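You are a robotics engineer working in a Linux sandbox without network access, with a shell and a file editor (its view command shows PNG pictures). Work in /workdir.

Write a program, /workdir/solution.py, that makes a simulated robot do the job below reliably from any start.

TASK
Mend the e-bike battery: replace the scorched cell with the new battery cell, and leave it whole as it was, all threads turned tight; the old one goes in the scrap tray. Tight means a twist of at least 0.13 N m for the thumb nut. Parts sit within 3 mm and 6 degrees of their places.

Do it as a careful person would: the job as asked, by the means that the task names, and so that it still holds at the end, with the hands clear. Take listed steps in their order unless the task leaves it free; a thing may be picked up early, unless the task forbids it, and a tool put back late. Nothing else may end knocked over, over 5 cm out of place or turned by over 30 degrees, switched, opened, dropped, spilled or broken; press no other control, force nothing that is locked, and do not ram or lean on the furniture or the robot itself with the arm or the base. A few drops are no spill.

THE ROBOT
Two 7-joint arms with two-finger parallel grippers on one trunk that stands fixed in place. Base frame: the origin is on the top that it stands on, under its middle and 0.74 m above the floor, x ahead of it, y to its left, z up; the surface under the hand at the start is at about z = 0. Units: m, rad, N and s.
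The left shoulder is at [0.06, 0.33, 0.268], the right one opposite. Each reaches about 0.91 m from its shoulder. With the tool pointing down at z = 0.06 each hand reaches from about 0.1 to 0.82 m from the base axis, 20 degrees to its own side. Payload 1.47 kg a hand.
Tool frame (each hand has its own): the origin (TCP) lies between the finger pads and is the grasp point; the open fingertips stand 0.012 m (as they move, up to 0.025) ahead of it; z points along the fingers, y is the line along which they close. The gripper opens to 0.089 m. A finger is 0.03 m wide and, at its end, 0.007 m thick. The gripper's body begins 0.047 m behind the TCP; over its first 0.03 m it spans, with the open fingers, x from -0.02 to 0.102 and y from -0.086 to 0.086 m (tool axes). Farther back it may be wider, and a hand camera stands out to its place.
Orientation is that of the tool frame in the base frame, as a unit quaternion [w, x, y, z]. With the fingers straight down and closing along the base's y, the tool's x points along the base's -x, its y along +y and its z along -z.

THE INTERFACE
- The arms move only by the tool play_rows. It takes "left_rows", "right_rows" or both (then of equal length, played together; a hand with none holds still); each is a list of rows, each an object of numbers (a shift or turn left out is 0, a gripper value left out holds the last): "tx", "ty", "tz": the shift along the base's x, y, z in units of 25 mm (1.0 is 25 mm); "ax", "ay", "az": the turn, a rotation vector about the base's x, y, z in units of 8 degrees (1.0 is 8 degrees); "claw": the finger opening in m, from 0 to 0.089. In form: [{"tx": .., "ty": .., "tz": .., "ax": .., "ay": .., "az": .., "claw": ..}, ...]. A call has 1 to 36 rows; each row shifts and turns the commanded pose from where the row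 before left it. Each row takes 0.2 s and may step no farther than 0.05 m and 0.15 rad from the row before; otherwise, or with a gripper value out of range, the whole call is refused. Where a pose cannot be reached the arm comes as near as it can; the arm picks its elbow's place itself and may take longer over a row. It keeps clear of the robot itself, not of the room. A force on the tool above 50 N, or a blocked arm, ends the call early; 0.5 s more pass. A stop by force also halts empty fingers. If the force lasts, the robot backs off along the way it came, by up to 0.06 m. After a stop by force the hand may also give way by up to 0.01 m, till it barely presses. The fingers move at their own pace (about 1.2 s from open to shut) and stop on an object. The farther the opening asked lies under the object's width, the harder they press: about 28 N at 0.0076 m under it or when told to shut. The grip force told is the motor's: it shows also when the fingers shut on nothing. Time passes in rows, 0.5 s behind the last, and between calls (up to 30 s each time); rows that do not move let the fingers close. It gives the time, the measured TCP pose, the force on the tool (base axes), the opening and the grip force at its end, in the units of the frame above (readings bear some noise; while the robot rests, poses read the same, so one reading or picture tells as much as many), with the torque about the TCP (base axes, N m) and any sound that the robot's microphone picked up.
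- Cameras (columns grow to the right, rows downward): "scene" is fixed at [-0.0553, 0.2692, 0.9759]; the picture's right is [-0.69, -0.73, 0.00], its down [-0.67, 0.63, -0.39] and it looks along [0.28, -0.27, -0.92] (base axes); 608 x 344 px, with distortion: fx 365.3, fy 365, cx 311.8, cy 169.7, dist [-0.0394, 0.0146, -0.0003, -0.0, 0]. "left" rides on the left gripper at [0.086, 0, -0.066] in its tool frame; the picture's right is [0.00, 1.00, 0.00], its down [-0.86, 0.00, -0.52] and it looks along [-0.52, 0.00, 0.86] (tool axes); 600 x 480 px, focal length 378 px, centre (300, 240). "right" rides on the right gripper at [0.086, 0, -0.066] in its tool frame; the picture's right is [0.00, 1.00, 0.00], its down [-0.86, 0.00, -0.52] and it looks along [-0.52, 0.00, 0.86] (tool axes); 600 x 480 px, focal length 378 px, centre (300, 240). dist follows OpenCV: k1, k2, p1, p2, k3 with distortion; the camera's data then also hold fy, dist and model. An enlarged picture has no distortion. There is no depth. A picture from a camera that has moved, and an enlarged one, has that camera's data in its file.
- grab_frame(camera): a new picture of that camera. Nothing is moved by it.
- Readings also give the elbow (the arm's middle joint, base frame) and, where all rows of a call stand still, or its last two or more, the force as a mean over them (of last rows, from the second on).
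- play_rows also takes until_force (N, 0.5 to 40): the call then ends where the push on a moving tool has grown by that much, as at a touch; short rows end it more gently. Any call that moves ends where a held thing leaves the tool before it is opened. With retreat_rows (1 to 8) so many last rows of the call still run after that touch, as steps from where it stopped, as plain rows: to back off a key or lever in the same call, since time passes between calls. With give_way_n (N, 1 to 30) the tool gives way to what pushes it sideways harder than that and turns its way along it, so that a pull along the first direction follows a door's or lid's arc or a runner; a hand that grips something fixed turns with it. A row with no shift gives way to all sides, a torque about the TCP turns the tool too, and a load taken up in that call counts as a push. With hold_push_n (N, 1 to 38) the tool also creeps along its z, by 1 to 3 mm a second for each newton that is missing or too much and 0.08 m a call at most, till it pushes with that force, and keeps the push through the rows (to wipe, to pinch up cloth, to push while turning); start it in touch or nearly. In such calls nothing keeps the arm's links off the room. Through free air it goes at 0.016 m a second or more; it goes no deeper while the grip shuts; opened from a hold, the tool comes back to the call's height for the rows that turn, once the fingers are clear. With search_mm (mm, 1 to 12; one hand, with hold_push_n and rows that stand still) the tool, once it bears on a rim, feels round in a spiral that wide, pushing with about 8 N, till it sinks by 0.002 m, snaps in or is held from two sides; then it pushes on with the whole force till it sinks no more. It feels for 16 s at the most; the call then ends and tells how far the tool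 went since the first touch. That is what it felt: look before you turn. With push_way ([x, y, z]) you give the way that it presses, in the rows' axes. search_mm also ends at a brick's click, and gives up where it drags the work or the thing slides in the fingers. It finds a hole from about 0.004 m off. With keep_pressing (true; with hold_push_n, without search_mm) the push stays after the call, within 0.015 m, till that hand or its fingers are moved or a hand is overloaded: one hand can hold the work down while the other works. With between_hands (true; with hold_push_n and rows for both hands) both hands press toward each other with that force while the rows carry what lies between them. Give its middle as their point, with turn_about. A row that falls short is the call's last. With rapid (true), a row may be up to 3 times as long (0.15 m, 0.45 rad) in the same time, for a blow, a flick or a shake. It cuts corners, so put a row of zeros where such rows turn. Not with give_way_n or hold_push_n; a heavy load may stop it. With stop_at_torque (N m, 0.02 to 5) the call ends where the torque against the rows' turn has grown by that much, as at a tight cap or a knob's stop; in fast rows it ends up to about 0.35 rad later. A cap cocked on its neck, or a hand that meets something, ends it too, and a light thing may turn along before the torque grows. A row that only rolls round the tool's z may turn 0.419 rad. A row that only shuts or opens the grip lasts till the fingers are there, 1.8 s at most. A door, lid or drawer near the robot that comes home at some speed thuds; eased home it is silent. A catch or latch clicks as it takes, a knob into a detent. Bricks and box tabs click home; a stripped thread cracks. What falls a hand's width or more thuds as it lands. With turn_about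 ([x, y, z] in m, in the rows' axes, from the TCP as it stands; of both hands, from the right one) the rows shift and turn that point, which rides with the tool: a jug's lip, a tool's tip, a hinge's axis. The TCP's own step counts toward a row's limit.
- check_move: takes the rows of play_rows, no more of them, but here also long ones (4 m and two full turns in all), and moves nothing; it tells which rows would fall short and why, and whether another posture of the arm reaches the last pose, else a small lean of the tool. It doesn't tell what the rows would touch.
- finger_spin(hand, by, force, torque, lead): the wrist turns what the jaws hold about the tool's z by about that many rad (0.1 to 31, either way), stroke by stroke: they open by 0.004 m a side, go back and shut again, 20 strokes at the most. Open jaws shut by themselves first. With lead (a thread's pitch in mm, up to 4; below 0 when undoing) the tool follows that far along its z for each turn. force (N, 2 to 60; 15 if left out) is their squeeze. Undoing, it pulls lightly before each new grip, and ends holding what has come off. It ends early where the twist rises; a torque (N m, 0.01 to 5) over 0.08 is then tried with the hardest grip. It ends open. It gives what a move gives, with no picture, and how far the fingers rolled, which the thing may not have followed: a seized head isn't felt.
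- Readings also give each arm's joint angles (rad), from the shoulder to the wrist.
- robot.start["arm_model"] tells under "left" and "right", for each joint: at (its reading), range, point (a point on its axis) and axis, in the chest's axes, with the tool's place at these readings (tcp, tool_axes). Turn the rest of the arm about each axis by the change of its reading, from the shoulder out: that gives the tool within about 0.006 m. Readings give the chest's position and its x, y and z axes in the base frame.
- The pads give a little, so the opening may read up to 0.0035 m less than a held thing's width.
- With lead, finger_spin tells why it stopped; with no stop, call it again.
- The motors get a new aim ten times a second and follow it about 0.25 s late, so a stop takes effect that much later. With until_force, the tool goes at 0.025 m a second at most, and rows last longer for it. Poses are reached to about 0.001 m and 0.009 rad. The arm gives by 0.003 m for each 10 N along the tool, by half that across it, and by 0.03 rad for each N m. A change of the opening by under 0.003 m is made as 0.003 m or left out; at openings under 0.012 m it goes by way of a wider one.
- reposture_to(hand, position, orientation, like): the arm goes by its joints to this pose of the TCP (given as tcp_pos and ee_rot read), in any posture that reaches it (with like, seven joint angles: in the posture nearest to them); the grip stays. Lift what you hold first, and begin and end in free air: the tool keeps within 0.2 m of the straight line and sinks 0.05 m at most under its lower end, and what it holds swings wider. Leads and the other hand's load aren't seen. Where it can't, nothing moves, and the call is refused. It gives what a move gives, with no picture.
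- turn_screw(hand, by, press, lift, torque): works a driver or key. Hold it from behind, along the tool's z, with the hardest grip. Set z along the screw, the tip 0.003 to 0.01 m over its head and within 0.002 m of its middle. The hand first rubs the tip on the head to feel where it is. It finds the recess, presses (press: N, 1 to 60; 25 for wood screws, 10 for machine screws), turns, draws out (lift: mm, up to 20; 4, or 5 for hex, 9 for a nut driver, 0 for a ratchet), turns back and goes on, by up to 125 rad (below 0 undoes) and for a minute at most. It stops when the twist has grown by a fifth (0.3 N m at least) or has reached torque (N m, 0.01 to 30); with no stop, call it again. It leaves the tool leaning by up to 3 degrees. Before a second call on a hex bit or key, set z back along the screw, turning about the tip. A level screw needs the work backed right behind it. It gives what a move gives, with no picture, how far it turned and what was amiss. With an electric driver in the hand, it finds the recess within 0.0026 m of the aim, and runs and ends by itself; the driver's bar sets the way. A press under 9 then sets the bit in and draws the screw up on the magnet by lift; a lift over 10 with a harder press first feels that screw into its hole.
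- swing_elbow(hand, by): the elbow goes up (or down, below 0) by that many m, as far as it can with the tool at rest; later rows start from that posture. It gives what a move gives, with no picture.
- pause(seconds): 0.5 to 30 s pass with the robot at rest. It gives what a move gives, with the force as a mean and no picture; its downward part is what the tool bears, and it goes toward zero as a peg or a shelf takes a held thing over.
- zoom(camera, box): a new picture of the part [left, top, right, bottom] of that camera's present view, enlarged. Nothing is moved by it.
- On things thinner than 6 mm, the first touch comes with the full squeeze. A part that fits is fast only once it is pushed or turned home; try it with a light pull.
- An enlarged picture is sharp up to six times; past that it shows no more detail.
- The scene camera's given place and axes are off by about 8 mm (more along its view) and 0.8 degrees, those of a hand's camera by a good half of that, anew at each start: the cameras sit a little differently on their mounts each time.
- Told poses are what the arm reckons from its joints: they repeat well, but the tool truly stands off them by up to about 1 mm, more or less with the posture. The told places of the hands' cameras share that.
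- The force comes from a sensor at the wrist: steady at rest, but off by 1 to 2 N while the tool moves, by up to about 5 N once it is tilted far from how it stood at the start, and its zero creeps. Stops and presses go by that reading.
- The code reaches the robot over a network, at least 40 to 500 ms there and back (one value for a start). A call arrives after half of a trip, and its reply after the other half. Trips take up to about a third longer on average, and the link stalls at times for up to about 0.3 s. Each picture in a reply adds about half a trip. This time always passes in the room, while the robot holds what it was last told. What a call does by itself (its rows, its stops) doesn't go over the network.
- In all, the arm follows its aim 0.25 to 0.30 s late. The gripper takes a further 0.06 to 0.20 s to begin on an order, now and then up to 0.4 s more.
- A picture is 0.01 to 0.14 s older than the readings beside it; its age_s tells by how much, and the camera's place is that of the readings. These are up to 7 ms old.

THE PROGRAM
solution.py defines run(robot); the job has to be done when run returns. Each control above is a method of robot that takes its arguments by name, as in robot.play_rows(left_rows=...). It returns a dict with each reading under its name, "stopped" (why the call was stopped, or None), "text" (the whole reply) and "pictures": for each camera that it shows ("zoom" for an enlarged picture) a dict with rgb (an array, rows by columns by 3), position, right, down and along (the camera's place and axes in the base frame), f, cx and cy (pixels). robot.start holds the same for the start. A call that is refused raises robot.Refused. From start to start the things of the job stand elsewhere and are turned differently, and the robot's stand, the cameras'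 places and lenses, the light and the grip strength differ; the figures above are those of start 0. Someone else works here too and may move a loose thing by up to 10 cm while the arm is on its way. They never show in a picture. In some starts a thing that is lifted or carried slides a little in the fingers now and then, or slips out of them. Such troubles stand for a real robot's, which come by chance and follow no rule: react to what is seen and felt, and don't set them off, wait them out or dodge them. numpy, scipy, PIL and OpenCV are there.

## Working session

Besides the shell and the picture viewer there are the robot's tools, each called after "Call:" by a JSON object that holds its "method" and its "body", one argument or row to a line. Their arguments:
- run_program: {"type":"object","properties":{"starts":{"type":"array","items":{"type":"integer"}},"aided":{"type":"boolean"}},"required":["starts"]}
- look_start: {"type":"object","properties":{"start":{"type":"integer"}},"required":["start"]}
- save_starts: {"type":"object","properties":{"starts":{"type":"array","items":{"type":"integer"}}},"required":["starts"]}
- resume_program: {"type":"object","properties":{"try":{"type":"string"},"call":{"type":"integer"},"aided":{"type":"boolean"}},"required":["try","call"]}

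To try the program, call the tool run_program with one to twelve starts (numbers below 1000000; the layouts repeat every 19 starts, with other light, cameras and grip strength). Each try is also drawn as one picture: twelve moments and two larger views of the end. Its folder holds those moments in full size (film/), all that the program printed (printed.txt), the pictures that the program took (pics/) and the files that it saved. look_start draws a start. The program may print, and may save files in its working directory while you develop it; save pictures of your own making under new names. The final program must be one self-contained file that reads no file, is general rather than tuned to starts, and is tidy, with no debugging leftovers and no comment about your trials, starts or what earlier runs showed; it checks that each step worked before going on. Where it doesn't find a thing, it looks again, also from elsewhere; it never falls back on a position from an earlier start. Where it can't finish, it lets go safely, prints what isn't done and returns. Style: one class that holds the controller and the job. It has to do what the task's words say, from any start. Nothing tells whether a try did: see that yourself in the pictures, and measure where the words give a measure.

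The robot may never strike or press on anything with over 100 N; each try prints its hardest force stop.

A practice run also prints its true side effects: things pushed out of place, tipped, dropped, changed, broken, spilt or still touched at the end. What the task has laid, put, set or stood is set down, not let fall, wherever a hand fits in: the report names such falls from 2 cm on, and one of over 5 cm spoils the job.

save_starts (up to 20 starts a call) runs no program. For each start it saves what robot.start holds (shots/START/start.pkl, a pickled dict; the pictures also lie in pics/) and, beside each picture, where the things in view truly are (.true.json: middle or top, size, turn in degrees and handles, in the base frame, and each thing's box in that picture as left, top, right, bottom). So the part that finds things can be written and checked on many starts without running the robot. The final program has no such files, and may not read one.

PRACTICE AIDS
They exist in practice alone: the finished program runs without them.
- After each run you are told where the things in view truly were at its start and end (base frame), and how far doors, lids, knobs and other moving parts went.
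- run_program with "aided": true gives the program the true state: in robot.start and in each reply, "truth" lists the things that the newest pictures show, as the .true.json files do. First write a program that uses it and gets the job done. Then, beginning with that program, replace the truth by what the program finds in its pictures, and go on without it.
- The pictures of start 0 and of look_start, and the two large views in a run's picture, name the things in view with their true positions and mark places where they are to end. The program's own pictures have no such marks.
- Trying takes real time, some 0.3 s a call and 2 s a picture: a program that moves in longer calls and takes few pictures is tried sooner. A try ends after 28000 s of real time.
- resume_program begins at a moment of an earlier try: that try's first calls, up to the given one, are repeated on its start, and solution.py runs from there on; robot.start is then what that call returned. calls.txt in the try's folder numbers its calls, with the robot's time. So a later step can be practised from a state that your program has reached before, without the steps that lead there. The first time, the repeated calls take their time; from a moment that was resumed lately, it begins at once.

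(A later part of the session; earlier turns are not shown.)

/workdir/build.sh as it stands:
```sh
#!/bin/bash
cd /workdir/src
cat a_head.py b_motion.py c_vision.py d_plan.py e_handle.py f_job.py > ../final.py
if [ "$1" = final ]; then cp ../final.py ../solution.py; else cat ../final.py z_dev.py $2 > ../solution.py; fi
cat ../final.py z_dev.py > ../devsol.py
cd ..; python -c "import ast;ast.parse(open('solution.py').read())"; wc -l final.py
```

```bash
cd /workdir; cat src/e_handle.py src/f_job.py src/z_dev.py
```

```text
    # ---- Handling ----

    @staticmethod
    def must(outcome, trouble):
        if outcome is None or outcome is False:
            raise RuntimeError(trouble)
        return outcome

    def grip_works(self, name, tilts, shallow):
        """Ways to take a thing: a viewpoint, a nearer one, the grip or two crosswise grips, and the way out."""
        thing, place = THINGS[name], self.places[name]
        point = placed(np.array([0, 0, thing['rise']]), place)
        behind = thing['behind'] + shallow + (0.0105 if place[4] else 0)
        any_side = thing['round'] and not place[4] and not self.on_battery(place)
        yaws = self.radial_yaw(place) + np.array(sorted(range(-165, 180, 15), key=abs)) if any_side else (
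            place[3] + np.array([0] if place[4] and tilts[0] else [0, 180]))
        for tilt in tilts:
            for twist, yaw in itertools.product((90, -90, 0) if any_side and not tilt else (0,), yaws):
                grip = backed(pose(point, yaw, tilt), behind)
                grips = [shifted(grip, yaw=-twist / 2), shifted(grip, yaw=twist / 2)] if twist else [grip]
                out = backed(raised(grips[-1], 0.022), 0.05 if tilt and not self.on_battery(place) else 0)
                if thing['round']:
                    yield [backed(grips[0], 0.08), backed(grips[0], 0.04), *grips, out]
                else:
                    yield [shifted(raised(grip, 0.11), 0.11 * axes(grip)[:, 0]), raised(grip, 0.11), grip, out]

    def sight(self, name, works, ignore):
        """Come up to a thing by one of the works, looking twice on the way. Gives that work, aimed anew."""
        for _ in range(5):
            before, hand = self.places[name], self.hand
            work = self.approach(works(), ignore, THINGS[name]['opening'])
            if work is None or THINGS[name]['round'] and self.on_battery(before):
                return work
            viewpoint = self.aim
            self.find(name)
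            change = self.places[name] - before
            if np.abs(change[:3]).max() > 0.005 or np.abs(change[3:]).max() > 2 or apart(self.aim, viewpoint) > 0.01:
                continue
            work = [tool + change for tool in work]
            self.move(work[1])
            place, share = self.fit(name, [self.look()], self.places[name])
            if share > 0.4 and apart(place, self.places[name]) < 0.006:
                return work
        raise RuntimeError(f'the {name} does not stay in sight')

    def squeeze(self, name):
        """Shut the fingers on a thing, and give way to it if it is fixed. Gives the view from there."""
        self.move(0.0)
        self.must(bool(abs(self.sensed('grip_width') - THINGS[name]['size'][1]) < 0.004), f'the fingers missed the {name}')
        view = self.develop(self.grab())
        if self.on_battery(self.places[name]):
            across = self.aim_axes[:, 1]
            self.move(shifted(self.aim, across * ((view['tcp'] - self.aim[:3]) @ across)))
        return view

    def hold(self, name):
        """Note how the thing that the fingers are shut on sits in the hand."""
        place = self.places.pop(name)
        offset = (place[:3] - self.aim[:3]) @ self.aim_axes * [1, 0, 1]
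        flipped = abs(wrap(self.aim[3] - place[3])) > 90
        self.held = dict(name=name, offset=offset, tilt=self.aim[4] - (-place[4] if flipped else place[4]))
        if flipped and name in self.seats and not THINGS[name]['round']:
            self.seats[name] = shifted(self.seats[name], yaw=180)

    def measure_bar(self, view):
        """Measure by its plates how the bar sits in the hand."""
        place, share = self.fit('bar', [view], self.load_pose(), in_hand=True)
        self.must(bool(share > 0.5), 'the bar sits askew in the hand')
        self.held.update(offset=(place[:3] - self.aim[:3]) @ self.aim_axes * [1, 0, 1], tilt=self.aim[4] - place[4])

    def pick(self, name, tilts=(0,), shallow=0.0):
        """Take a thing and lift it a little. Tells whether the working hand found a way to it."""
        opening = THINGS[name]['opening']
        self.get_set(opening)
        ignore = (name, *SEATS) if self.on_battery(self.places[name]) else (name,)
        work = self.sight(name, lambda: self.grip_works(name, tilts, shallow), ignore)
        if work is None:
            return False
        self.move(backed(work[2], 0.036))
        self.must(self.move(work[2], step=0.005, until_force=4), f'the fingers met something on the way to the {name}')
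        view = self.squeeze(name)
        if len(work) > 4:
            self.move(opening, work[3], turn=20)
            self.squeeze(name)
            self.places[name][:2] = self.aim[:2]
        seated = self.on_battery(self.places[name])
        self.hold(name)
        if seated and name not in self.seats:
            if name == 'bar':
                self.measure_bar(self.look())
            self.seats[name] = self.load_pose()
        self.must(self.move(raised(self.aim, 0.022), step=0.005, until_force=38), f'the {name} is stuck')
        self.move(work[-1], step=0.02)
        return True

    def let_go(self):
        """Open the fingers where they are and draw back."""
        name = self.held['name']
        self.places[name], self.held = self.load_pose(), None
        self.move(THINGS[name]['opening'])
        self.move(backed(self.aim, 0.08 if THINGS[name]['round'] else 0.11), slack=0.05)

    def put(self, places, ignore=()):
        """Set the held thing down at the first of the places that the hand gets to. Tells whether there was one."""
        name = self.held['name']
        goals = (self.tool_for(place) for place in places)
        work = self.approach(([raised(goal, 0.035 if ignore else 0.02), goal, backed(goal, 0.08), goal] for goal in goals), ignore,
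                             THINGS[name]['opening'])
        if work is None:
            return False
        if self.touch_down(work[1]) > 0.003:
            self.touch_down(work[1], 8)
        self.let_go()
        return True

    def put_aside(self):
        name = self.held['name']
        self.must(self.put(itertools.islice(self.free_places(name), 80)), f'there is no room for the {name}')
        self.find(name)

    def seat(self, works, slack):
        """Lower the held part into its seat, feeling round for it if it stands higher than slack. Gives the work."""
        name = self.held['name']
        work = self.must(self.approach(works, tuple(SEATS), THINGS[name]['opening']),
                         f'there is no way to the seat of the {name}')
        view = self.look()
        if name == 'bar':
            self.measure_bar(view)
        goal = self.tool_for(pose(self.seats[name], work[0][3]))
        self.move(pose((*goal[:2], self.aim[2]), *goal[3:]))
        if self.touch_down(goal) > slack:
            self.move(*[None] * 3, slack=1, hold_push_n=8, search_mm=5)
            self.follow()
            if self.aim[2] - goal[2] > slack:
                self.move(pose((*self.aim[:2], work[0][2]), *self.aim[3:]), step=0.01)
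                raise RuntimeError(f'the {name} does not go into its seat')
        return work

    def press_home(self):
        """Push the held cover down till it snaps in."""
        self.move(raised(self.aim, -0.03), step=0.003, slack=1, until_force=33)
        self.follow()
        self.must('snap' in self.reading['text'] or bool(self.load_pose()[2] < self.seats['cover'][2] + 0.0013),
                  'the cover does not snap in')

    def over_seat(self, yaw=None):
        """The poses of the hand with the held part just clear of the battery, and in its seat."""
        name = self.held['name']
        seat = self.seats[name] if yaw is None else pose(self.seats[name], yaw)
        goal = self.tool_for(seat)
        return [raised(goal, 0.114 - seat[2] + THINGS[name]['size'][2] / 2), goal]

    # ---- The thumb nuts ----

    def stroke_works(self, place):
        """Ways to turn a nut: down to it at one end of a range of yaws, round to the other end, and up again."""
        grip = pose(raised(place, NUT['behind']), self.radial_yaw(place))
        for span, off in itertools.product((180, 120, 90), sorted(range(-90, 91, 15), key=abs)):
            high, low = shifted(grip, yaw=off + span / 2), shifted(grip, yaw=off - span / 2)
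            yield [raised(high, 0.04), high, low, raised(low, 0.04)]

    def stroke(self, start, end, **guard):
        """Take a new grip on a nut at one pose and turn it to another. Tells whether the turn ran to its end."""
        self.aim[2] += (self.sensed('tcp_pos')[2] - self.aim[2]) / 3
        self.move(0.028, pose(start, self.aim[3]), start, None, 0.0, *([] if guard else [end]), turn=23)
        self.must(bool(self.sensed('grip_width') > 0.017), 'the fingers missed the nut')
        return not guard or self.move(end, **guard)

    def unscrew(self, name):
        """Turn a nut off its stud and end holding it."""
        self.get_set(NUT['opening'])
        _, high, low, _ = self.must(self.approach(self.stroke_works(self.places[name]), ('row', 'bar', name)),
                                    f'there is no way to the {name}')
        self.look()
        self.move(pose((*self.places[name][:2], self.aim[2]), high[3]))
        self.must(self.move(pose((*self.aim[:2], high[2]), high[3]), step=0.005, until_force=4),
                  f'the fingers met something on the way to the {name}')
        self.squeeze(name)
        self.move(0.03, shifted(self.aim, yaw=-90), turn=23)
        self.squeeze(name)
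        loosened, self.seats[name] = name in self.seats, pose((*self.aim[:2], SEATS[name][1]))
        span, grip = high[3] - low[3], pose((*self.aim[:2], high[2]), low[3])
        rise = THREAD_PITCH * span / 360
        for count in range(int(2 * THREAD_LENGTH / rise)):
            self.stroke(raised(grip, count * rise), shifted(grip, (0, 0, (count + 1) * rise), span))
            if (loosened or count * rise > 0.85 * THREAD_LENGTH) and self.comes_off():
                self.places[name] = raised(self.aim, -NUT['behind'])
                self.hold(name)
                self.move(raised(self.aim, 0.02), step=0.005)
                return
        raise RuntimeError(f'the {name} does not come off')

    def comes_off(self):
        """Pull lightly at the gripped nut and tell whether it follows."""
        start, height, force = self.aim.copy(), self.sensed('tcp_pos')[2], self.sensed('force')[2]
        self.move(raised(start, 0.004), None, None, slack=0.01)
        if self.sensed('tcp_pos')[2] - height > 0.0025 and self.sensed('force')[2] - force > -2.5:
            return True
        self.move(start)
        return False

    def screw_on(self, name):
        """Set the held nut on its stud, run it down and turn it tight."""
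        _, high, low, _ = self.seat(self.stroke_works(self.seats[name]), THREAD_LENGTH + 0.0025)
        self.places[name], self.held = self.seats[name], None
        self.run_down(name, high, low, self.aim[2] - 0.0008)

    def run_down(self, name, high, low, height):
        span, seated = high[3] - low[3], high[2]
        fall, torques = THREAD_PITCH * span / 360, [0.24, 0.24, 0.21, 0.18]
        for _ in range(int(2 * THREAD_LENGTH / fall)):
            start, end = raised(high, height - seated), raised(low, max(height - fall - seated, 0))
            height = end[2]
            if self.stroke(start, end, turn=23, stop_at_torque=0.1):
                continue
            if not self.stroke(pose(end, high[3]), pose(end, high[3] - 60), turn=1.7, stop_at_torque=torques[0]):
                self.move(NUT['opening'])
                self.move(raised(self.aim, 0.04))
                return
            torques = torques[1:] or torques
        raise RuntimeError(f'the {name} does not get tight')

    # ---- The job ----

    def take_off(self, name):
        """Take the cover, a nut or the bar off the battery and set it down on the table."""
        if name not in self.places:
            self.places[name] = self.on_axis(*SEATS[name])
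        if self.on_battery(self.places[name], 0.03):
            if 'nut' in name and apart(self.places[name], self.on_axis(*SEATS[name])) < 0.006:
                self.unscrew(name)
            else:
                self.must(self.pick(name), f'there is no way to the {name}')
            self.put_aside()

    def open_cover(self):
        self.take_off('cover')
        self.set_battery(self.seats['cover'])
        self.places.update({name: self.on_axis(*SEATS[name]) for name in ('bar', 'first nut', 'second nut')})

    def scrap_old_cell(self):
        first, second = self.seats['first nut'], self.seats['second nut']
        self.set_battery(pose((first + second) / 2, bearing(first - second)))
        if 'old cell' not in self.places:
            green, brown, red = self.inspect_row()
            site = np.argmax(brown - green)
            self.must(bool(green[site] < 0.4), 'no cell looks scorched')
            self.places['old cell'] = self.on_axis(CELL_SITES[site], CELL_HEIGHT)
        self.must(self.approach(self.tray_views()), 'the tray cannot be looked at')
        self.find('tray')
        spare = apart(self.places['tray'], self.posts['right']) + 0.02 - 0.235
        tilt = 0 if spare > 0 else np.degrees(np.arcsin(max(spare / 0.27, -0.5))) - 3
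        self.must(self.pick('old cell', (tilt,)), 'there is no way to the old cell')
        self.must(self.put(self.tray_places(), ('tray',)), 'there is no way to the tray')

    def tray_views(self):
        tray = self.places['tray']
        away = pose((*(tray[:2] - self.posts['right']), 0)) / apart(tray, self.posts['right'])
        for out, tilt, off in itertools.product((0, 0.06, 0.12), (0, -15), (0, 45, -45)):
            yield [pose((*(tray + out * away)[:2], 0.2), self.radial_yaw(tray) + off, tilt)]

    def tray_places(self):
        tray = self.places['tray']
        away = (tray[:2] - self.posts['right']) / apart(tray, self.posts['right'])
        for out, off in itertools.product((0, 0.012, 0.022), sorted(range(-90, 91, 30), key=abs)):
            yield pose((*(tray[:2] + out * away), TRAY_FLOOR + CELL['size'][2] / 2), self.radial_yaw(tray) + off)

    def fit_new_cell(self):
        name, leans = 'new cell', (-15, 15, -30, 30, -45, 45)
        self.seats[name] = self.seats['old cell']
        if not self.pick(name):
            for hand, tilts, shallow in (('right', leans, 0), ('left', (0, *leans), 0), ('left', leans, 0.005),
                                         ('right', leans, 0.005)):
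                self.work_with(hand)
                if self.pick(name, tilts, shallow):
                    break
            self.must(self.held, 'there is no way to the new cell')
            self.put_aside()
            self.work_with('right')
            self.must(self.pick(name), 'there is no way to the new cell')
        self.seat((self.over_seat(self.battery[3] + flip) for flip in (0, 180)), 0.003)
        self.let_go()
        green, _, red = self.inspect_row()
        self.must(bool(green.min() > 0.4), 'the row is not complete')

    def put_on(self, name):
        self.must(self.pick(name), f'there is no way to the {name}')
        if 'nut' in name:
            self.screw_on(name)
        else:
            self.seat([self.over_seat()], 0.0045 if name == 'cover' else 0.003)
            if name == 'cover':
                self.press_home()
            self.let_go()

    def recover(self):
        """After a setback: set down what is held, or open the fingers and draw back."""
        if self.held:
            self.put_aside()
        else:
            self.move(max(0.04, float(self.sensed('grip_width')) + 0.01) if self.sensed('grip_width') < 0.07 else 0.089)
            self.move(backed(self.aim, 0.06), slack=0.1)
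        while self.lost:
            self.find(self.lost[-1])
            self.lost.pop()

    def attempt(self, step, tries=4):
        """Do a step, recovering from setbacks. Gives the last trouble if it does not work."""
        last = None
        for _ in range(tries):
            try:
                if last:
                    self.recover()
                step()
                return None
            except RuntimeError as trouble:
                last = trouble
        return last

    def run(self):
        steps = [('look the table over', self.survey), ('take the cover off', self.open_cover),
                 *((f'take the {name} off', lambda name=name: self.take_off(name))
                   for name in ('first nut', 'second nut', 'bar')),
                 ('put the scorched cell in the scrap tray', self.scrap_old_cell),
                 ('fit the new cell', self.fit_new_cell),
                 *((f'put the {name} back on', lambda name=name: self.put_on(name))
                   for name in ('bar', 'second nut', 'first nut', 'cover'))]
        for done, (title, step) in enumerate(steps):
            trouble = self.attempt(step)
            if trouble:
                self.attempt(self.recover, 1)
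                print(f'Stopped because {trouble}. Not done:', '; '.join(title for title, _ in steps[done:]))
                return
        self.stand_ready()
        print('The battery is mended.')


def run(robot):
    BatteryMender(robot).run()


# ======== development only ========
import pickle, sys, time, traceback
np.set_printoptions(precision=4, suppress=True, linewidth=220)


class Recorder:
    def __init__(self, robot, out):
        self._r, self._o, self.start, self.Refused = robot, out, robot.start, robot.Refused
        pickle.dump(robot.start, out); out.flush()

    def __getattr__(self, name):
        def f(**a):
            try:
                r = getattr(self._r, name)(**a)
            except self._r.Refused as e:
                pickle.dump((name, a, str(e)), self._o); self._o.flush(); raise
            pickle.dump((name, a, dict(r)), self._o); self._o.flush()
            return r
        return f


def short(v):
    if isinstance(v, np.ndarray): return np.array2string(v, precision=4, suppress_small=True, separator=' ', max_line_width=999).replace('  ', ' ')
    if isinstance(v, dict) and 'rgb' in v: return '<view %s>' % v.get('n')
    if isinstance(v, list) and len(v) > 2 and isinstance(v[0], dict): return '<%d views>' % len(v)
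    if isinstance(v, (list, tuple)): return '[' + ', '.join(short(x) for x in v[:6]) + (', ..]' if len(v) > 6 else ']')
    if isinstance(v, (float, np.floating)): return '%.4g' % v
    if callable(v) or hasattr(v, '__next__'): return '~'
    return str(v)[:200]


class Dev(BatteryMender):
    depth, calls, pics, truth = 0, 0, 0, {}

    def __init__(self, robot, log='log.txt'):
        self.log = open(log, 'w'); self.t0 = time.time()
        super().__init__(robot)

    def say(self, *a):
        print('%4d %6.1f ' % (self.calls, self.reading['time_s']) + ' ' * self.depth + ' '.join(map(str, a)), file=self.log, flush=True)

    def call(self, control, **a):
        self.calls += 1
        r = super().call(control, **a)
        if control == 'check_move':
            if 'every row' not in r['text']: self.say('check:', r['text'][:230].replace('\n', ' '))
        elif control != 'grab_frame':
            h = self.hand; extra = [l for l in r['text'].split('\n') if l and not l.startswith(('left_', 'right_', 'chest', 'head', 'time_s', 'stops so', 'right joints', 'left joints'))]
            self.say(control[:4], len(a.get(h + '_rows', ())), {k: v for k, v in a.items() if k not in (h + '_rows', 'hand', 'orientation')} or '', 'aim', short(self.aim), 'at', r[h + '_tcp_pos'], 'w', r[h + '_grip_width'], 'g', r[h + '_grip_force'], 'F', r[h + '_force'], 'J', str(np.round(r[h + '_joint angles'], 1).tolist()).replace(' ', ''), '!! ' + ' | '.join(extra)[:260] if extra else '')
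        elif r.get('truth'):
            for t in r['truth']:
                if 'centre' in t and self.truth.get(t['name']) != (t['centre'], t.get('yaw'), t.get('tilt')):
                    self.truth[t['name']] = (t['centre'], t.get('yaw'), t.get('tilt'))
                    if not self.held: self.say('TRUTH', t['name'], *self.truth[t['name']])
        return r

    def grab(self):
        v = super().grab(); v['n'] = self.calls; return v


def traced(name, brief=False):
    def f(self, *a, **k):
        if not brief: self.say('>', name, *map(short, a), *('%s=%s' % (x, short(y)) for x, y in k.items()))
        self.depth += 1; t = time.process_time()
        try:
            r = getattr(BatteryMender, name)(self, *a, **k)
        except RuntimeError as e:
            self.depth -= 1; self.say('<', name, 'RAISED', e); raise
        self.depth -= 1
        if brief or r is not None: self.say('<', name, *(map(short, a) if brief else ()), '=', short(r), '(%.1fs)' % (time.process_time() - t) if time.process_time() - t > 0.5 else '')
        return r
    setattr(Dev, name, f)


for _n in 'survey find pick put seat unscrew screw_on take_off put_on scrap_old_cell fit_new_cell work_with recover let_go approach inspect_row measure_bar'.split():
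    if hasattr(BatteryMender, _n): traced(_n)
for _n in 'fit spot touch_down comes_off'.split():
    traced(_n, True)


def run(robot):
    m = Dev(Recorder(robot, open('rec.pkl', 'wb')))
    try:
        m.run()
    except Exception:
        traceback.print_exc(file=m.log); print(traceback.format_exc()[-600:])
    m.say('END real %.0f s' % (time.time() - m.t0), 'lens', short(m.lens_error['right'])); m.log.flush()
```

```bash
cd /workdir; ./build.sh; df -h /workdir | tail -1; du -sh runs
```

```text
1096 final.py
/dev/vda        252G  2.5G   79G   3% /
993M	runs
```

Call:
{"method": "run_program", "body": {
  "starts": [0,1,2,3,4,5,6,7],
  "aided": true
}}

```text
start 0: the program ran to its end; ended at 466 s after 233 calls; force stops 0; side effects: none; picture: runs/023_start0/film.png
truly, at the start (base frame, m): battery cell middle [0.003, 0.233, 0.035], turned -59.0 degrees; battery cover middle [0.225, 0.08, 0.06], turned -90.0 degrees; pack scrap top [0.175, -0.213, 0.004], turned -69.0 degrees; battery leaflet middle [0.472, 0.137, 0.133], turned -101.0 degrees; cell block middle [0.225, 0.41, 0.011], turned -90.0 degrees; scrap tray middle [0.175, -0.213, 0.013], turned -69.0 degrees
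truly, at the end (base frame, m): 
Stopped because there is no way to the new cell. Not done: fit the new cell; put the bar back on; put the second nut back on; put the first nut back on; put the cover back on

start 1: the program ran to its end; ended at 975 s after 471 calls; force stops 0; side effects: none; picture: runs/023_start1/film.png
truly, at the start (base frame, m): battery cell middle [0.413, 0.312, 0.035], turned 170.0 degrees; battery cover middle [0.275, 0.03, 0.06], turned -90.0 degrees; pack scrap top [0.148, -0.179, 0.004], turned -97.0 degrees; battery leaflet middle [0.585, 0.021, 0.133], turned -100.0 degrees; scrap tray middle [0.148, -0.179, 0.013], turned -97.0 degrees
truly, at the end (base frame, m): battery cell middle [0.275, 0.138, 0.043], turned -90.0 degrees; battery cell middle [0.275, 0.114, 0.043], turned -90.0 degrees; battery cell middle [0.275, 0.09, 0.043], turned -90.0 degrees; battery cell middle [0.275, 0.066, 0.043], turned -89.0 degrees; battery cell middle [0.275, 0.042, 0.043], turned -98.0 degrees; battery cell middle [0.275, 0.018, 0.043], turned -87.0 degrees; battery cell middle [0.275, -0.006, 0.043], turned -90.0 degrees; battery cell middle [0.275, -0.03, 0.043], turned -90.0 degrees; battery cell middle [0.275, -0.054, 0.043], turned -90.0 degrees; battery cell middle [0.275, -0.078, 0.043], turned -90.0 degrees; contact rail middle [0.275, 0.031, 0.083], turned -90.0 degrees; thumb nut middle [0.275, 0.167, 0.094], turned 56.0 degrees; thumb nut middle [0.275, -0.107, 0.094], turned 27.0 degrees; battery cover middle [0.391, 0.069, 0.046], turned -90.0 degrees; scorched cell middle [0.148, -0.178, 0.039], turned -120.0 degrees; pack scrap top [0.148, -0.179, 0.004], turned -97.0 degrees
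Stopped because there is no way to the seat of the cover. Not done: put the cover back on

start 2: the program ran to its end; ended at 972 s after 457 calls; force stops 0; side effects: none; picture: runs/023_start2/film.png
truly, at the start (base frame, m): battery cell middle [0.12, -0.036, 0.035], turned -123.0 degrees; battery cover middle [0.275, 0.03, 0.06], turned -90.0 degrees; pack scrap top [0.164, -0.206, 0.004], turned -72.0 degrees; battery leaflet middle [0.512, -0.03, 0.133], turned -79.0 degrees; cell block middle [0.275, 0.36, 0.011], turned -90.0 degrees; scrap tray middle [0.164, -0.206, 0.013], turned -72.0 degrees
truly, at the end (base frame, m): 
Stopped because the cover does not stay in sight. Not done: put the cover back on

start 3: the program ran to its end; ended at 343 s after 149 calls; force stops 0; side effects: none; picture: runs/023_start3/film.png
truly, at the start (base frame, m): battery cell middle [0.136, 0.144, 0.035], turned -12.0 degrees; battery cover middle [0.275, 0.13, 0.06], turned -90.0 degrees; pack scrap top [0.337, -0.177, 0.004], turned -66.0 degrees; battery leaflet middle [0.462, 0.264, 0.133], turned -89.0 degrees; cell block middle [0.275, 0.46, 0.011], turned -90.0 degrees; scrap tray middle [0.337, -0.177, 0.013], turned -66.0 degrees
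truly, at the end (base frame, m): 
Stopped because the right arm fell short. Not done: take the bar off; put the scorched cell in the scrap tray; fit the new cell; put the bar back on; put the second nut back on; put the first nut back on; put the cover back on

start 4: the program ran to its end; ended at 432 s after 248 calls; force stops 0; side effects: none; picture: runs/023_start4/film.png
truly, at the start (base frame, m): battery cell middle [0.4, 0.373, 0.035], turned 24.0 degrees; battery cover middle [0.225, 0.18, 0.06], turned -90.0 degrees; pack scrap top [0.341, -0.077, 0.004], turned -94.0 degrees; battery leaflet middle [0.507, 0.091, 0.133], turned -92.0 degrees; scrap tray middle [0.341, -0.077, 0.013], turned -94.0 degrees; cell block middle [0.225, 0.51, 0.011], turned -90.0 degrees
truly, at the end (base frame, m): 
Stopped because the bar does not stay in sight. Not done: take the bar off; put the scorched cell in the scrap tray; fit the new cell; put the bar back on; put the second nut back on; put the first nut back on; put the cover back on

start 5: the program ran to its end; ended at 886 s after 433 calls; force stops 0; side effects: none; picture: runs/023_start5/film.png
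truly, at the start (base frame, m): battery cell middle [0.366, 0.053, 0.035], turned 165.0 degrees; battery cover middle [0.275, 0.18, 0.06], turned -90.0 degrees; pack scrap top [0.294, -0.145, 0.004], turned -90.0 degrees; battery leaflet middle [0.556, 0.299, 0.133], turned -71.0 degrees; cell block middle [0.275, 0.51, 0.011], turned -90.0 degrees; scrap tray middle [0.294, -0.145, 0.013], turned -90.0 degrees
truly, at the end (base frame, m): 
Stopped because the cover does not stay in sight. Not done: put the cover back on

start 6: the program ran to its end; ended at 337 s after 154 calls; force stops 0; side effects: none; picture: runs/023_start6/film.png
truly, at the start (base frame, m): battery cell middle [0.073, 0.436, 0.035], turned -61.0 degrees; battery cover middle [0.225, 0.18, 0.06], turned -90.0 degrees; pack scrap top [0.165, -0.137, 0.004], turned -108.0 degrees; battery leaflet middle [0.509, 0.139, 0.133], turned -107.0 degrees; cell block middle [0.225, 0.51, 0.011], turned -90.0 degrees; scrap tray middle [0.165, -0.137, 0.013], turned -108.0 degrees
truly, at the end (base frame, m): 
Stopped because the right arm fell short. Not done: take the bar off; put the scorched cell in the scrap tray; fit the new cell; put the bar back on; put the second nut back on; put the first nut back on; put the cover back on

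start 7: the program ran to its end; ended at 214 s after 102 calls; force stops 0; side effects: none; picture: runs/023_start7/film.png
truly, at the start (base frame, m): battery cell middle [0.066, 0.16, 0.035], turned 60.0 degrees; battery cover middle [0.175, 0.13, 0.06], turned -90.0 degrees; pack scrap top [0.142, -0.151, 0.004], turned -112.0 degrees; battery leaflet middle [0.405, 0.244, 0.133], turned -73.0 degrees; cell block middle [0.175, 0.46, 0.011], turned -90.0 degrees
truly, at the end (base frame, m): 
Stopped because there is no way to the second nut. Not done: take the second nut off; take the bar off; put the scorched cell in the scrap tray; fit the new cell; put the bar back on; put the second nut back on; put the first nut back on; put the cover back on
```

```bash
cd /workdir; cat lg.sh; for s in 0 1 2 3 4 5 6 7; do echo == $s; grep -n "RAISED\|END\|!!.*\(slip\|left the\|thud\)" runs/023_start$s/log.txt | cut -c1-200 | head -24; done
```

```text
#!/bin/bash
# lg.sh run from to [width]: log without plain moves
f=$(ls -d /workdir/runs/$1 | head -1)/log.txt
awk -v n=${2:-34} -v m=${3:-99999} '($1>=n && $1<=m) || !($1 ~ /^[0-9]+$/)' $f | grep -v ' play .*J \[[-0-9.,]*\] $' | grep -v '> approach\|> work_with\|  repo \|TRUTH battery cell\|< fit \|comes_off = False\|> let_go\|> find\|< put = True\|< pick = True\|< seat =' | sed 's/  */ /g; s/\[ /[/g; s/ \]/]/g; s/ (right hand)//; s/the force on the tool changed by as much.*/touch/; s/the torque grew by.*/torque/' | cut -c1-${4:-200}
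== 0
317: 191  406.1    play 36  aim [  0.5022  -0.1782  0.0865 -254.8832 -45.  ] at [0.3398, -0.09, 0.1749] w 0.0 g 20.0 F [0.4, 0.2, -0.1] J [1.1,-0.4,-0.8,2.7,0.7,0.8,1.2] !! heard: thud | stopped in ro
318: 191  406.1   < approach RAISED the new cell slipped out of the fingers
319: 191  406.1  < put RAISED the new cell slipped out of the fingers
320: 191  406.1 < fit_new_cell RAISED the new cell slipped out of the fingers
363: 207  430.5 < fit_new_cell RAISED there is no way to the new cell
397: 219  446.8 < fit_new_cell RAISED there is no way to the new cell
431: 231  463.4 < fit_new_cell RAISED there is no way to the new cell
435: 233  465.8 END real 549 s lens [ 0.0012 0.0012 -0.0014 -0.0005 0.0004 -0.0007]
== 1
355: 214  448.7   < approach RAISED the right arm fell short
356: 214  448.7  < inspect_row RAISED the right arm fell short
357: 214  448.7 < fit_new_cell RAISED the right arm fell short
389: 236  499.4   < approach RAISED the right arm fell short
390: 236  499.4  < inspect_row RAISED the right arm fell short
391: 236  499.4 < fit_new_cell RAISED the right arm fell short
682: 398  850.6  < seat RAISED there is no way to the seat of the cover
683: 398  850.6 < put_on RAISED there is no way to the seat of the cover
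768: 419  886.4  < seat RAISED there is no way to the seat of the cover
769: 419  886.4 < put_on RAISED there is no way to the seat of the cover
858: 442  923.5  < seat RAISED there is no way to the seat of the cover
859: 442  923.5 < put_on RAISED there is no way to the seat of the cover
945: 464  960.1  < seat RAISED there is no way to the seat of the cover
946: 464  960.1 < put_on RAISED there is no way to the seat of the cover
981: 471  974.5 END real 1267 s lens [-0.0036 -0.0032 0.001  0.001 -0.0025 -0.0047]
== 2
74:  48   86.2   < approach RAISED the right arm fell short
75:  48   86.2  < put RAISED the right arm fell short
76:  48   86.2 < take_off RAISED the right arm fell short
595: 364  843.2  < seat RAISED there is no way to the seat of the cover
596: 364  843.2 < put_on RAISED there is no way to the seat of the cover
700: 396  892.8  < pick RAISED the cover does not stay in sight
701: 396  892.8 < put_on RAISED the cover does not stay in sight
788: 424  925.0  < pick RAISED the cover does not stay in sight
789: 424  925.0 < put_on RAISED the cover does not stay in sight
892: 455  968.6  < pick RAISED the cover does not stay in sight
893: 455  968.6 < put_on RAISED the cover does not stay in sight
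897: 457  971.4 END real 1159 s lens [ 0.001 -0.003  0.0005 0.0009 0.0008 0.0016]
== 3
218: 134  326.4 < take_off RAISED there is no way to the bar
231: 141  331.7 < take_off RAISED there is no way to the bar
238: 144  337.0  < pick RAISED the right arm fell short
239: 144  337.0 < take_off RAISED the right arm fell short
246: 147  340.5  < pick RAISED the right arm fell short
247: 147  340.5 < take_off RAISED the right arm fell short
251: 149  342.7 END real 443 s lens [-0.0007 -0.0006 -0.0043 -0.0005 0.0007 0.0048]
== 4
263: 156  336.4  < pick RAISED the bar does not stay in sight
264: 156  336.4 < take_off RAISED the bar does not stay in sight
331: 184  363.8  < pick RAISED the bar does not stay in sight
332: 184  363.8 < take_off RAISED the bar does not stay in sight
403: 215  396.8  < pick RAISED the bar does not stay in sight
404: 215  396.8 < take_off RAISED the bar does not stay in sight
475: 246  429.7  < pick RAISED the bar does not stay in sight
476: 246  429.7 < take_off RAISED the bar does not stay in sight
480: 248  432.0 END real 538 s lens [-0.0001 -0.0008 -0.0016 -0.   -0.0016 -0.0075]
== 5
532: 341  745.0  < seat RAISED there is no way to the seat of the cover
533: 341  745.0 < put_on RAISED there is no way to the seat of the cover
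590: 366  785.3  < seat RAISED there is no way to the seat of the cover
591: 366  785.3 < put_on RAISED there is no way to the seat of the cover
658: 395  831.9  < seat RAISED there is no way to the seat of the cover
659: 395  831.9 < put_on RAISED there is no way to the seat of the cover
746: 431  883.9  < pick RAISED the cover does not stay in sight
747: 431  883.9 < put_on RAISED the cover does not stay in sight
751: 433  886.2 END real 1092 s lens [-0.0025 0.0009 -0.005 -0.001 -0.0008 0.0008]
== 6
212: 139  322.8 < take_off RAISED there is no way to the bar
225: 146  327.0 < take_off RAISED there is no way to the bar
232: 149  331.3  < pick RAISED the right arm fell short
233: 149  331.3 < take_off RAISED the right arm fell short
240: 152  334.6  < pick RAISED the right arm fell short
241: 152  334.6 < take_off RAISED the right arm fell short
245: 154  336.5 END real 453 s lens [ 0.003 -0.0044 -0.0091 -0.0001 0.0004 -0.0033]
== 7
149:  91  199.8  < unscrew RAISED there is no way to the second nut
150:  91  199.8 < take_off RAISED there is no way to the second nut
158:  94  203.4  < unscrew RAISED there is no way to the second nut
159:  94  203.4 < take_off RAISED there is no way to the second nut
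167:  97  207.0  < unscrew RAISED there is no way to the second nut
168:  97  207.0 < take_off RAISED there is no way to the second nut
176: 100  211.0  < unscrew RAISED there is no way to the second nut
177: 100  211.0 < take_off RAISED there is no way to the second nut
181: 102  213.5 END real 284 s lens [-0.002 -0.0007 0.0033 0.0007 -0.0016 -0.0037]
```

```bash
cd /workdir; echo == 1; ./lg.sh 023_start1 205 240 260 | head -50; ./lg.sh 023_start1 385 400 260 | head -60
```

```text
== 1
 206 416.0 < approach = [[0.2753 0.0422 0.184 -90.0367 0.], [0.2753 0.0422 0.078 -90.0367 0.]] 
 209 424.0 play 36 {'until_force': 3.0} aim [0.2753 0.0422 0.073 -90.0367 0.] at [0.2752, 0.0421, 0.0926] w 0.0207 g 27.7 F [-0.1, 0.1, -0.2] J [1.0,0.1,0.1,2.4,-0.0,0.7,-0.5] !! stopped in row 32: touch
 209 424.0 < touch_down [0.2753 0.0422 0.078 -90.0367 0.] = 0.0146 
 210 442.0 play 3 {'hold_push_n': 8, 'search_mm': 5} aim [0.2752 0.0421 0.0926 -89.676 0.0804] at [0.2747, 0.0414, 0.0772] w 0.0207 g 28.2 F [2.4, -1.5, 8.8] J [1.0,0.1,0.1,2.4,-0.0,0.6,-0.5] !! the right tool went since the first touch: [-0.0004, -0.0004, -0.
 212 444.6 > inspect_row
 214 448.7 < approach RAISED the right arm fell short
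 214 448.7 < inspect_row RAISED the right arm fell short
 214 448.7 < fit_new_cell RAISED the right arm fell short
 214 448.7 > recover
 216 450.8 > fit_new_cell
 216 450.8 > pick new cell
 219 456.1 < approach = [[0.2747 0.0414 0.1677 -90.1616 0.], [0.2747 0.0414 0.1277 -90.1616 0.], [0.2747 0.0414 0.0877 -90.1616 0.], [0.2747 0.0414 0.1097 -90.1616 0.]] 
 226 464.0 > seat ~ 0.003
 228 466.3 < approach = [[0.2753 0.0422 0.1945 -90.0367 0.08], [0.2753 0.0422 0.0885 -90.0367 0.08]] 
 231 474.5 play 36 {'until_force': 3.0} aim [0.2753 0.0422 0.0835 -90.0367 0.08] at [0.2752, 0.042, 0.1039] w 0.0207 g 27.9 F [0.4, -0.3, -0.4] J [0.9,0.1,0.2,2.4,-0.0,0.7,-0.5] !! stopped in row 33: touch
 231 474.5 < touch_down [0.2753 0.0422 0.0885 -90.0367 0.08] = 0.0154 
 232 492.7 play 3 {'hold_push_n': 8, 'search_mm': 5} aim [0.2752 0.042 0.1039 -89.8379 0.3242] at [0.275, 0.0451, 0.0877] w 0.0207 g 27.8 F [-2.6, 1.1, 9.7] J [0.9,0.1,0.2,2.4,-0.0,0.7,-0.5] !! the right tool went since the first touch: [-0.0002, 0.0026, -0.00
 234 495.3 > inspect_row
 236 499.4 < approach RAISED the right arm fell short
 236 499.4 < inspect_row RAISED the right arm fell short
 236 499.4 < fit_new_cell RAISED the right arm fell short
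 236 499.4 > recover
 238 501.6 > fit_new_cell
 238 501.6 > pick new cell
 386 837.2 < approach = [[0.3803 0.1439 0.18 -270.0171 0.], [0.3803 0.0339 0.18 -270.0171 0.], [0.3803 0.0339 0.07 -270.0171 0.], [0.3803 0.0339 0.092 -270.0171 0.]] 
 387 837.2 TRUTH thumb nut [0.275, 0.167, 0.094] 56.0 0
 387 837.2 < spot cover [<view 387>] [0.3803 0.0339 0.046 -90.0171 0.] 0.14 = [0.3795 0.0282 0.046 -90.0291 0.] (1.1s)
 389 840.1 < approach = [[0.3796 0.1382 0.18 -270.0291 0.], [0.3795 0.0282 0.18 -270.0291 0.], [0.3795 0.0282 0.07 -270.0291 0.], [0.3795 0.0282 0.092 -270.0291 0.]] 
 390 840.1 < spot cover [<view 390>] [0.3795 0.0282 0.046 -90.0291 0.] 0.14 = [0.3795 0.028 0.046 -90.0108 0.] (0.9s)
 398 850.6 > seat [[[0.2747 0.0307 0.184 89.5113 0.], [0.2747 0.0307 0.084 89.5113 0.]]] 0.0045
 398 850.6 < seat RAISED there is no way to the seat of the cover
 398 850.6 < put_on RAISED there is no way to the seat of the cover
 398 850.6 > recover
 398 850.6 > put ~
 400 859.0 < approach = [[0.39 0.07 0.09 -90.0367 0.], [0.39 0.07 0.07 -90.0367 0.], [0.39 0.07 0.15 -90.0367 0.], [0.39 0.07 0.07 -90.0367 0.]] (0.6s)
```

```bash
cd /workdir; echo == 3; ./lg.sh 023_start3 120 149 300 | head -50; echo == 7;  ./lg.sh 023_start7 80 95 300
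```

```text
== 3
 122 313.0 < comes_off = True 
 123 314.5 > put ~
 125 319.5 < approach = [[0.17 0.24 0.0475 -105.3854 0.], [0.17 0.24 0.0275 -105.3854 0.], [0.17 0.24 0.1075 -105.3854 0.], [0.17 0.24 0.0275 -105.3854 0.]] 
 126 322.1 play 9 {'until_force': 3.0} aim [0.17 0.24 0.0225 -105.3854 0.] at [0.1688, 0.2406, 0.028] w 0.0195 g 27.4 F [0.1, 0.4, 0.4] J [1.1,0.7,0.4,1.8,-0.3,0.8,0.3] !! stopped in row 9: touch
 126 322.1 < touch_down [0.17 0.24 0.0275 -105.3854 0.] = 0.0005 
 129 324.7 < spot second nut [<view 129>] [0.1688 0.2406 0.0065 -105.1144 -0.0213] 0.14 = [0.1696 0.2421 0.006 -180. 0.] 
 129 324.7 > take_off bar
 129 324.7 > pick bar
 131 326.4 check: right hand would fall short: row 3, 4 (row 3: the arm would meet the other arm; short by 0.015 m and 0.0 rad; another posture of the arm reaches the last pose)
 132 326.4 check: right hand would fall short: row 3, 4 (row 3: the arm would meet the other arm; short by 0.015 m and 0.0 rad; another posture of the arm reaches the last pose)
 133 326.4 check: right hand would fall short: row 3, 4, 5, 6, 7, 8, 9, 10, 11, 12, 13, 14, 15, 16, 17, 18, 19 (row 3: the arm would meet the other arm; short by 0.015 m and 0.0 rad; another posture of the arm reaches the last pose)
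 134 326.4 check: right hand would fall short: row 3, 4, 5, 6, 7, 8, 9, 10, 11, 12, 13, 14, 15, 16, 17, 18, 19, 20 (row 3: the arm would meet the other arm; short by 0.015 m and 0.0 rad; another posture of the arm reaches the last pose)
 134 326.4 < pick = False (0.5s)
 134 326.4 < take_off RAISED there is no way to the bar
 134 326.4 > recover
 136 330.5 > take_off bar
 136 330.5 > pick bar
 138 331.7 check: right hand would fall short: row 1, 2 (row 1: the arm would meet the other arm; short by 0.007 m and 0.0 rad; another posture of the arm reaches the last pose)
 139 331.7 check: right hand would fall short: row 1, 2 (row 1: the arm would meet the other arm; short by 0.007 m and 0.0 rad; another posture of the arm reaches the last pose)
 140 331.7 check: right hand would fall short: row 1, 2, 3, 4, 5, 6, 7, 8, 9, 10, 11, 12, 13, 14, 15, 16, 17 (row 1: the arm would meet the other arm; short by 0.007 m and 0.0 rad; another posture of the arm reaches the last pose)
 141 331.7 check: right hand would fall short: row 1, 2, 3, 4, 5, 6, 7, 8, 9, 10, 11, 12, 13, 14, 15, 16, 17, 18 (row 1: the arm would meet the other arm; short by 0.007 m and 0.0 rad; another posture of the arm reaches the last pose)
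 141 331.7 < pick = False 
 141 331.7 < take_off RAISED there is no way to the bar
 141 331.7 > recover
 143 335.6 play 2 aim [0.1693 0.2407 0.2283 -105.1118 -0.2256] at [0.1697, 0.2402, 0.1959] w 0.055 g 0.2 F [0.0, 0.1, 0.5] J [1.0,0.4,0.4,1.6,-0.2,1.2,0.2] !! right hand out of reach, approached as far as the arm can: row 2 (row 2: the arm would meet the other arm; short by 0.03 m and 0.0 rad)
 143 335.6 > take_off bar
 143 335.6 > pick bar
 144 337.0 < pick RAISED the right arm fell short
 144 337.0 < take_off RAISED the right arm fell short
 144 337.0 > recover
 146 339.1 play 2 aim [0.1696 0.2403 0.2557 -105.1143 -0.0697] at [0.1696, 0.2402, 0.1957] w 0.055 g 0.1 F [-0.2, -0.1, 0.3] J [1.0,0.4,0.4,1.6,-0.2,1.2,0.2] !! right hand out of reach, approached as far as the arm can: row 1 (row 1: the arm would meet the other arm; short by 0.03 m and 0.0 rad)
 146 339.1 > take_off bar
 146 339.1 > pick bar
 147 340.5 < pick RAISED the right arm fell short
 147 340.5 < take_off RAISED the right arm fell short
 147 340.5 > recover
 149 342.7 play 2 aim [0.1696 0.2403 0.2557 -105.1143 -0.0697] at [0.1696, 0.2402, 0.1956] w 0.055 g 0.0 F [-0.2, 0.0, 0.3] J [1.0,0.4,0.4,1.6,-0.2,1.2,0.2] !! right hand out of reach, approached as far as the arm can: row 1 (row 1: the arm would meet the other arm; short by 0.03 m and 0.0 rad)
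 149 342.7 END real 443 s lens [-0.0007 -0.0006 -0.0043 -0.0005 0.0007 0.0048]
== 7
 83 187.3 < comes_off = True 
 84 188.8 > put ~
 86 193.5 < approach = [[0.27 0.1 0.0475 -105.1911 0.], [0.27 0.1 0.0275 -105.1911 0.], [0.27 0.1 0.1075 -105.1911 0.], [0.27 0.1 0.0275 -105.1911 0.]] 
 87 196.0 play 9 {'until_force': 3.0} aim [0.27 0.1 0.0225 -105.1911 0.] at [0.2701, 0.0997, 0.0282] w 0.0202 g 27.7 F [-0.4, 0.3, 0.7] J [0.9,0.4,0.2,2.2,-0.1,0.6,-0.1] !! stopped in row 9: touch
 87 196.0 < touch_down [0.27 0.1 0.0275 -105.1911 0.] = 0.0007 
 90 198.4 < spot first nut [<view 90>] [0.2701 0.0998 0.0067 -104.9532 0.3912] 0.14 = [0.2701 0.0995 0.006 -180. 0.] 
 90 198.4 > take_off second nut
 90 198.4 > unscrew second nut
 91 199.8 < unscrew RAISED there is no way to the second nut
 91 199.8 < take_off RAISED there is no way to the second nut
 91 199.8 > recover
 93 202.3 > take_off second nut
 93 202.3 > unscrew second nut
 94 203.4 < unscrew RAISED there is no way to the second nut
 94 203.4 < take_off RAISED there is no way to the second nut
 94 203.4 > recover
```

```bash
cd /workdir; sed -n 348,357p runs/023_start1/log.txt | cut -c1-500; echo; sed -n 66,80p runs/023_start2/log.txt | cut -c1-500; echo; ./lg.sh 023_start2 365 396 220 | head -50
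```

```text
 210  442.0  < seat = [[ 0.2753  0.0422  0.184 -90.0367  0.  ], [ 0.2753  0.0422  0.078 -90.0367  0.  ]] 
 210  442.0  > let_go
 211  443.6   play 1  aim [ 0.2747  0.0414  0.0772 -90.1616 -0.08 ] at [0.2747, 0.0412, 0.0772] w 0.0414 g 0.1 F [0.6, 0.0, 0.0] J [1.0,0.1,0.1,2.4,-0.0,0.6,-0.5] 
 212  444.6   play 2  aim [ 0.2747  0.0415  0.1572 -90.1616 -0.08 ] at [0.2717, 0.0401, 0.1517] w 0.0414 g 0.0 F [-0.2, -0.2, 0.2] J [1.0,-0.0,0.1,2.3,0.0,0.9,-0.5] 
 212  444.6  > inspect_row
 212  444.6   > approach ~
 214  448.7    play 17  aim [  0.3248  0.0302  0.19  -180.0367  0.  ] at [0.3226, 0.0286, 0.1843] w 0.0414 g 0.1 F [0.4, -0.1, 0.4] J [0.8,-0.0,0.1,2.2,0.0,1.0,0.9] 
 214  448.7   < approach RAISED the right arm fell short
 214  448.7  < inspect_row RAISED the right arm fell short
 214  448.7 < fit_new_cell RAISED the right arm fell short

  42   76.1   play 1  aim [ 0.2754  0.0309  0.084 -89.8299  0.  ] at [0.2752, 0.0314, 0.0832] w 0.056 g 27.6 F [0.5, 0.3, 0.3] J [0.8,0.1,0.3,2.4,-0.0,0.6,-0.5] 
  44   77.6   play 1  aim [ 0.2755  0.0309  0.084 -89.8299  0.  ] at [0.2752, 0.0314, 0.0831] w 0.056 g 28.1 F [0.0, -0.9, 2.7] J [0.8,0.1,0.3,2.4,-0.0,0.6,-0.5] 
  45   79.3   play 5 {'until_force': 38} aim [ 0.2755  0.0309  0.106 -89.8299  0.  ] at [0.2746, 0.0315, 0.1059] w 0.0563 g 0.9 F [0.4, -0.1, 0.4] J [0.8,0.0,0.3,2.4,-0.0,0.7,-0.5] !! heard: pop
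  46   80.3   play 1  aim [ 0.2754  0.0309  0.106 -89.8299  0.  ] at [0.2748, 0.0314, 0.106] w 0.056 g 27.8 F [0.9, 0.4, 1.1] J [0.8,0.0,0.3,2.4,-0.0,0.7,-0.5] 
  46   80.3  < pick = True (1.4s)
  46   80.3  > put ~
  46   80.3   > approach ~ [] 0.089
  48   86.2    play 24  aim [ 0.39  -0.35   0.09  -74.4955  0.  ] at [0.3927, -0.3499, 0.0972] w 0.0563 g 23.1 F [-2.4, 0.6, 14.8] J [0.4,-0.3,-0.5,2.7,-0.2,0.7,-1.7] 
  48   86.2   < approach RAISED the right arm fell short
  48   86.2  < put RAISED the right arm fell short
  48   86.2 < take_off RAISED the right arm fell short
  48   86.2 > recover
  48   86.2  > put ~
  48   86.2   > approach ~ [] 0.089
  50   88.4    play 5  aim [ 0.39  -0.35   0.09  -74.4955  0.  ] at [0.3915, -0.3494, 0.0944] w 0.056 g 22.2 F [-4.0, 1.6, 23.6] J [0.4,-0.3,-0.5,2.7,-0.2,0.7,-1.8] 

 366 850.1 < approach = [[0.15 0.08 0.09 -89.8247 0.], [0.15 0.08 0.07 -89.8247 0.], [0.15 0.08 0.15 -89.8247 0.], [0.15 0.08 0.07 -89.8247 0.]] 
 367 852.6 play 9 {'until_force': 3.0} aim [0.15 0.08 0.065 -89.8247 0.] at [0.1507, 0.0801, 0.07] w 0.056 g 27.4 F [-0.7, 0.0, -1.2] J [0.7,0.1,0.6,2.4,-0.1,0.6,-0.1] !! stopped in row 9: touch
 367 852.6 < touch_down [0.15 0.08 0.07 -89.8247 0.] = 0 
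 370 855.6 < spot cover [<view 370>] [0.1507 0.0802 0.046 -89.8384 0.2428] 0.14 = [0.1514 0.083 0.046 -89.5527 0.] (0.9s)
 370 855.6 > put_on cover
 370 855.6 > pick cover
 373 864.9 < approach = [[0.1505 0.193 0.18 -269.5527 0.], [0.1514 0.083 0.18 -269.5527 0.], [0.1514 0.083 0.07 -269.5527 0.], [0.1514 0.083 0.092 -269.5527 0.]] 
 374 864.9 TRUTH contact rail [0.274, 0.029, 0.083] -90.0 0
 374 864.9 TRUTH thumb nut [0.275, 0.167, 0.094] -18.0 0
 374 864.9 TRUTH battery cover [0.151, 0.08, 0.046] -90.0 0
 374 864.9 < spot cover [<view 374>] [0.1514 0.083 0.046 -89.5527 0.] 0.14 = [0.1521 0.08 0.046 -89.4455 0.] (1.0s)
 378 872.2 < approach = [[0.151 0.1899 0.18 -269.4455 0.], [0.1521 0.08 0.18 -269.4455 0.], [0.1521 0.08 0.07 -269.4455 0.], [0.1521 0.08 0.092 -269.4455 0.]] 
 379 872.2 < spot cover [<view 379>] [0.1521 0.08 0.046 -89.4455 0.] 0.14 = [0.152 0.0797 0.046 -89.4462 0.] (1.0s)
 383 878.1 < approach = [[0.151 0.1897 0.18 -269.4462 0.], [0.152 0.0797 0.18 -269.4462 0.], [0.152 0.0797 0.07 -269.4462 0.], [0.152 0.0797 0.092 -269.4462 0.]] 
 384 878.1 < spot cover [<view 384>] [0.152 0.0797 0.046 -89.4462 0.] 0.14 = [0.152 0.0801 0.046 -89.5426 0.] (1.0s)
 388 883.9 < approach = [[0.1511 0.1901 0.18 -269.5426 0.], [0.152 0.0801 0.18 -269.5426 0.], [0.152 0.0801 0.07 -269.5426 0.], [0.152 0.0801 0.092 -269.5426 0.]] 
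 389 883.9 < spot cover [<view 389>] [0.152 0.0801 0.046 -89.5426 0.] 0.14 = [0.1521 0.0796 0.046 -89.4944 0.] (1.1s)
 393 889.8 < approach = [[0.1511 0.1896 0.18 -269.4944 0.], [0.1521 0.0796 0.18 -269.4944 0.], [0.1521 0.0796 0.07 -269.4944 0.], [0.1521 0.0796 0.092 -269.4944 0.]] 
 394 889.8 < spot cover [<view 394>] [0.1521 0.0796 0.046 -89.4944 0.] 0.14 = [0.1519 0.0799 0.046 -89.5169 0.] (1.0s)
 396 892.8 < pick RAISED the cover does not stay in sight
 396 892.8 < put_on RAISED the cover does not stay in sight
 396 892.8 > recover
```

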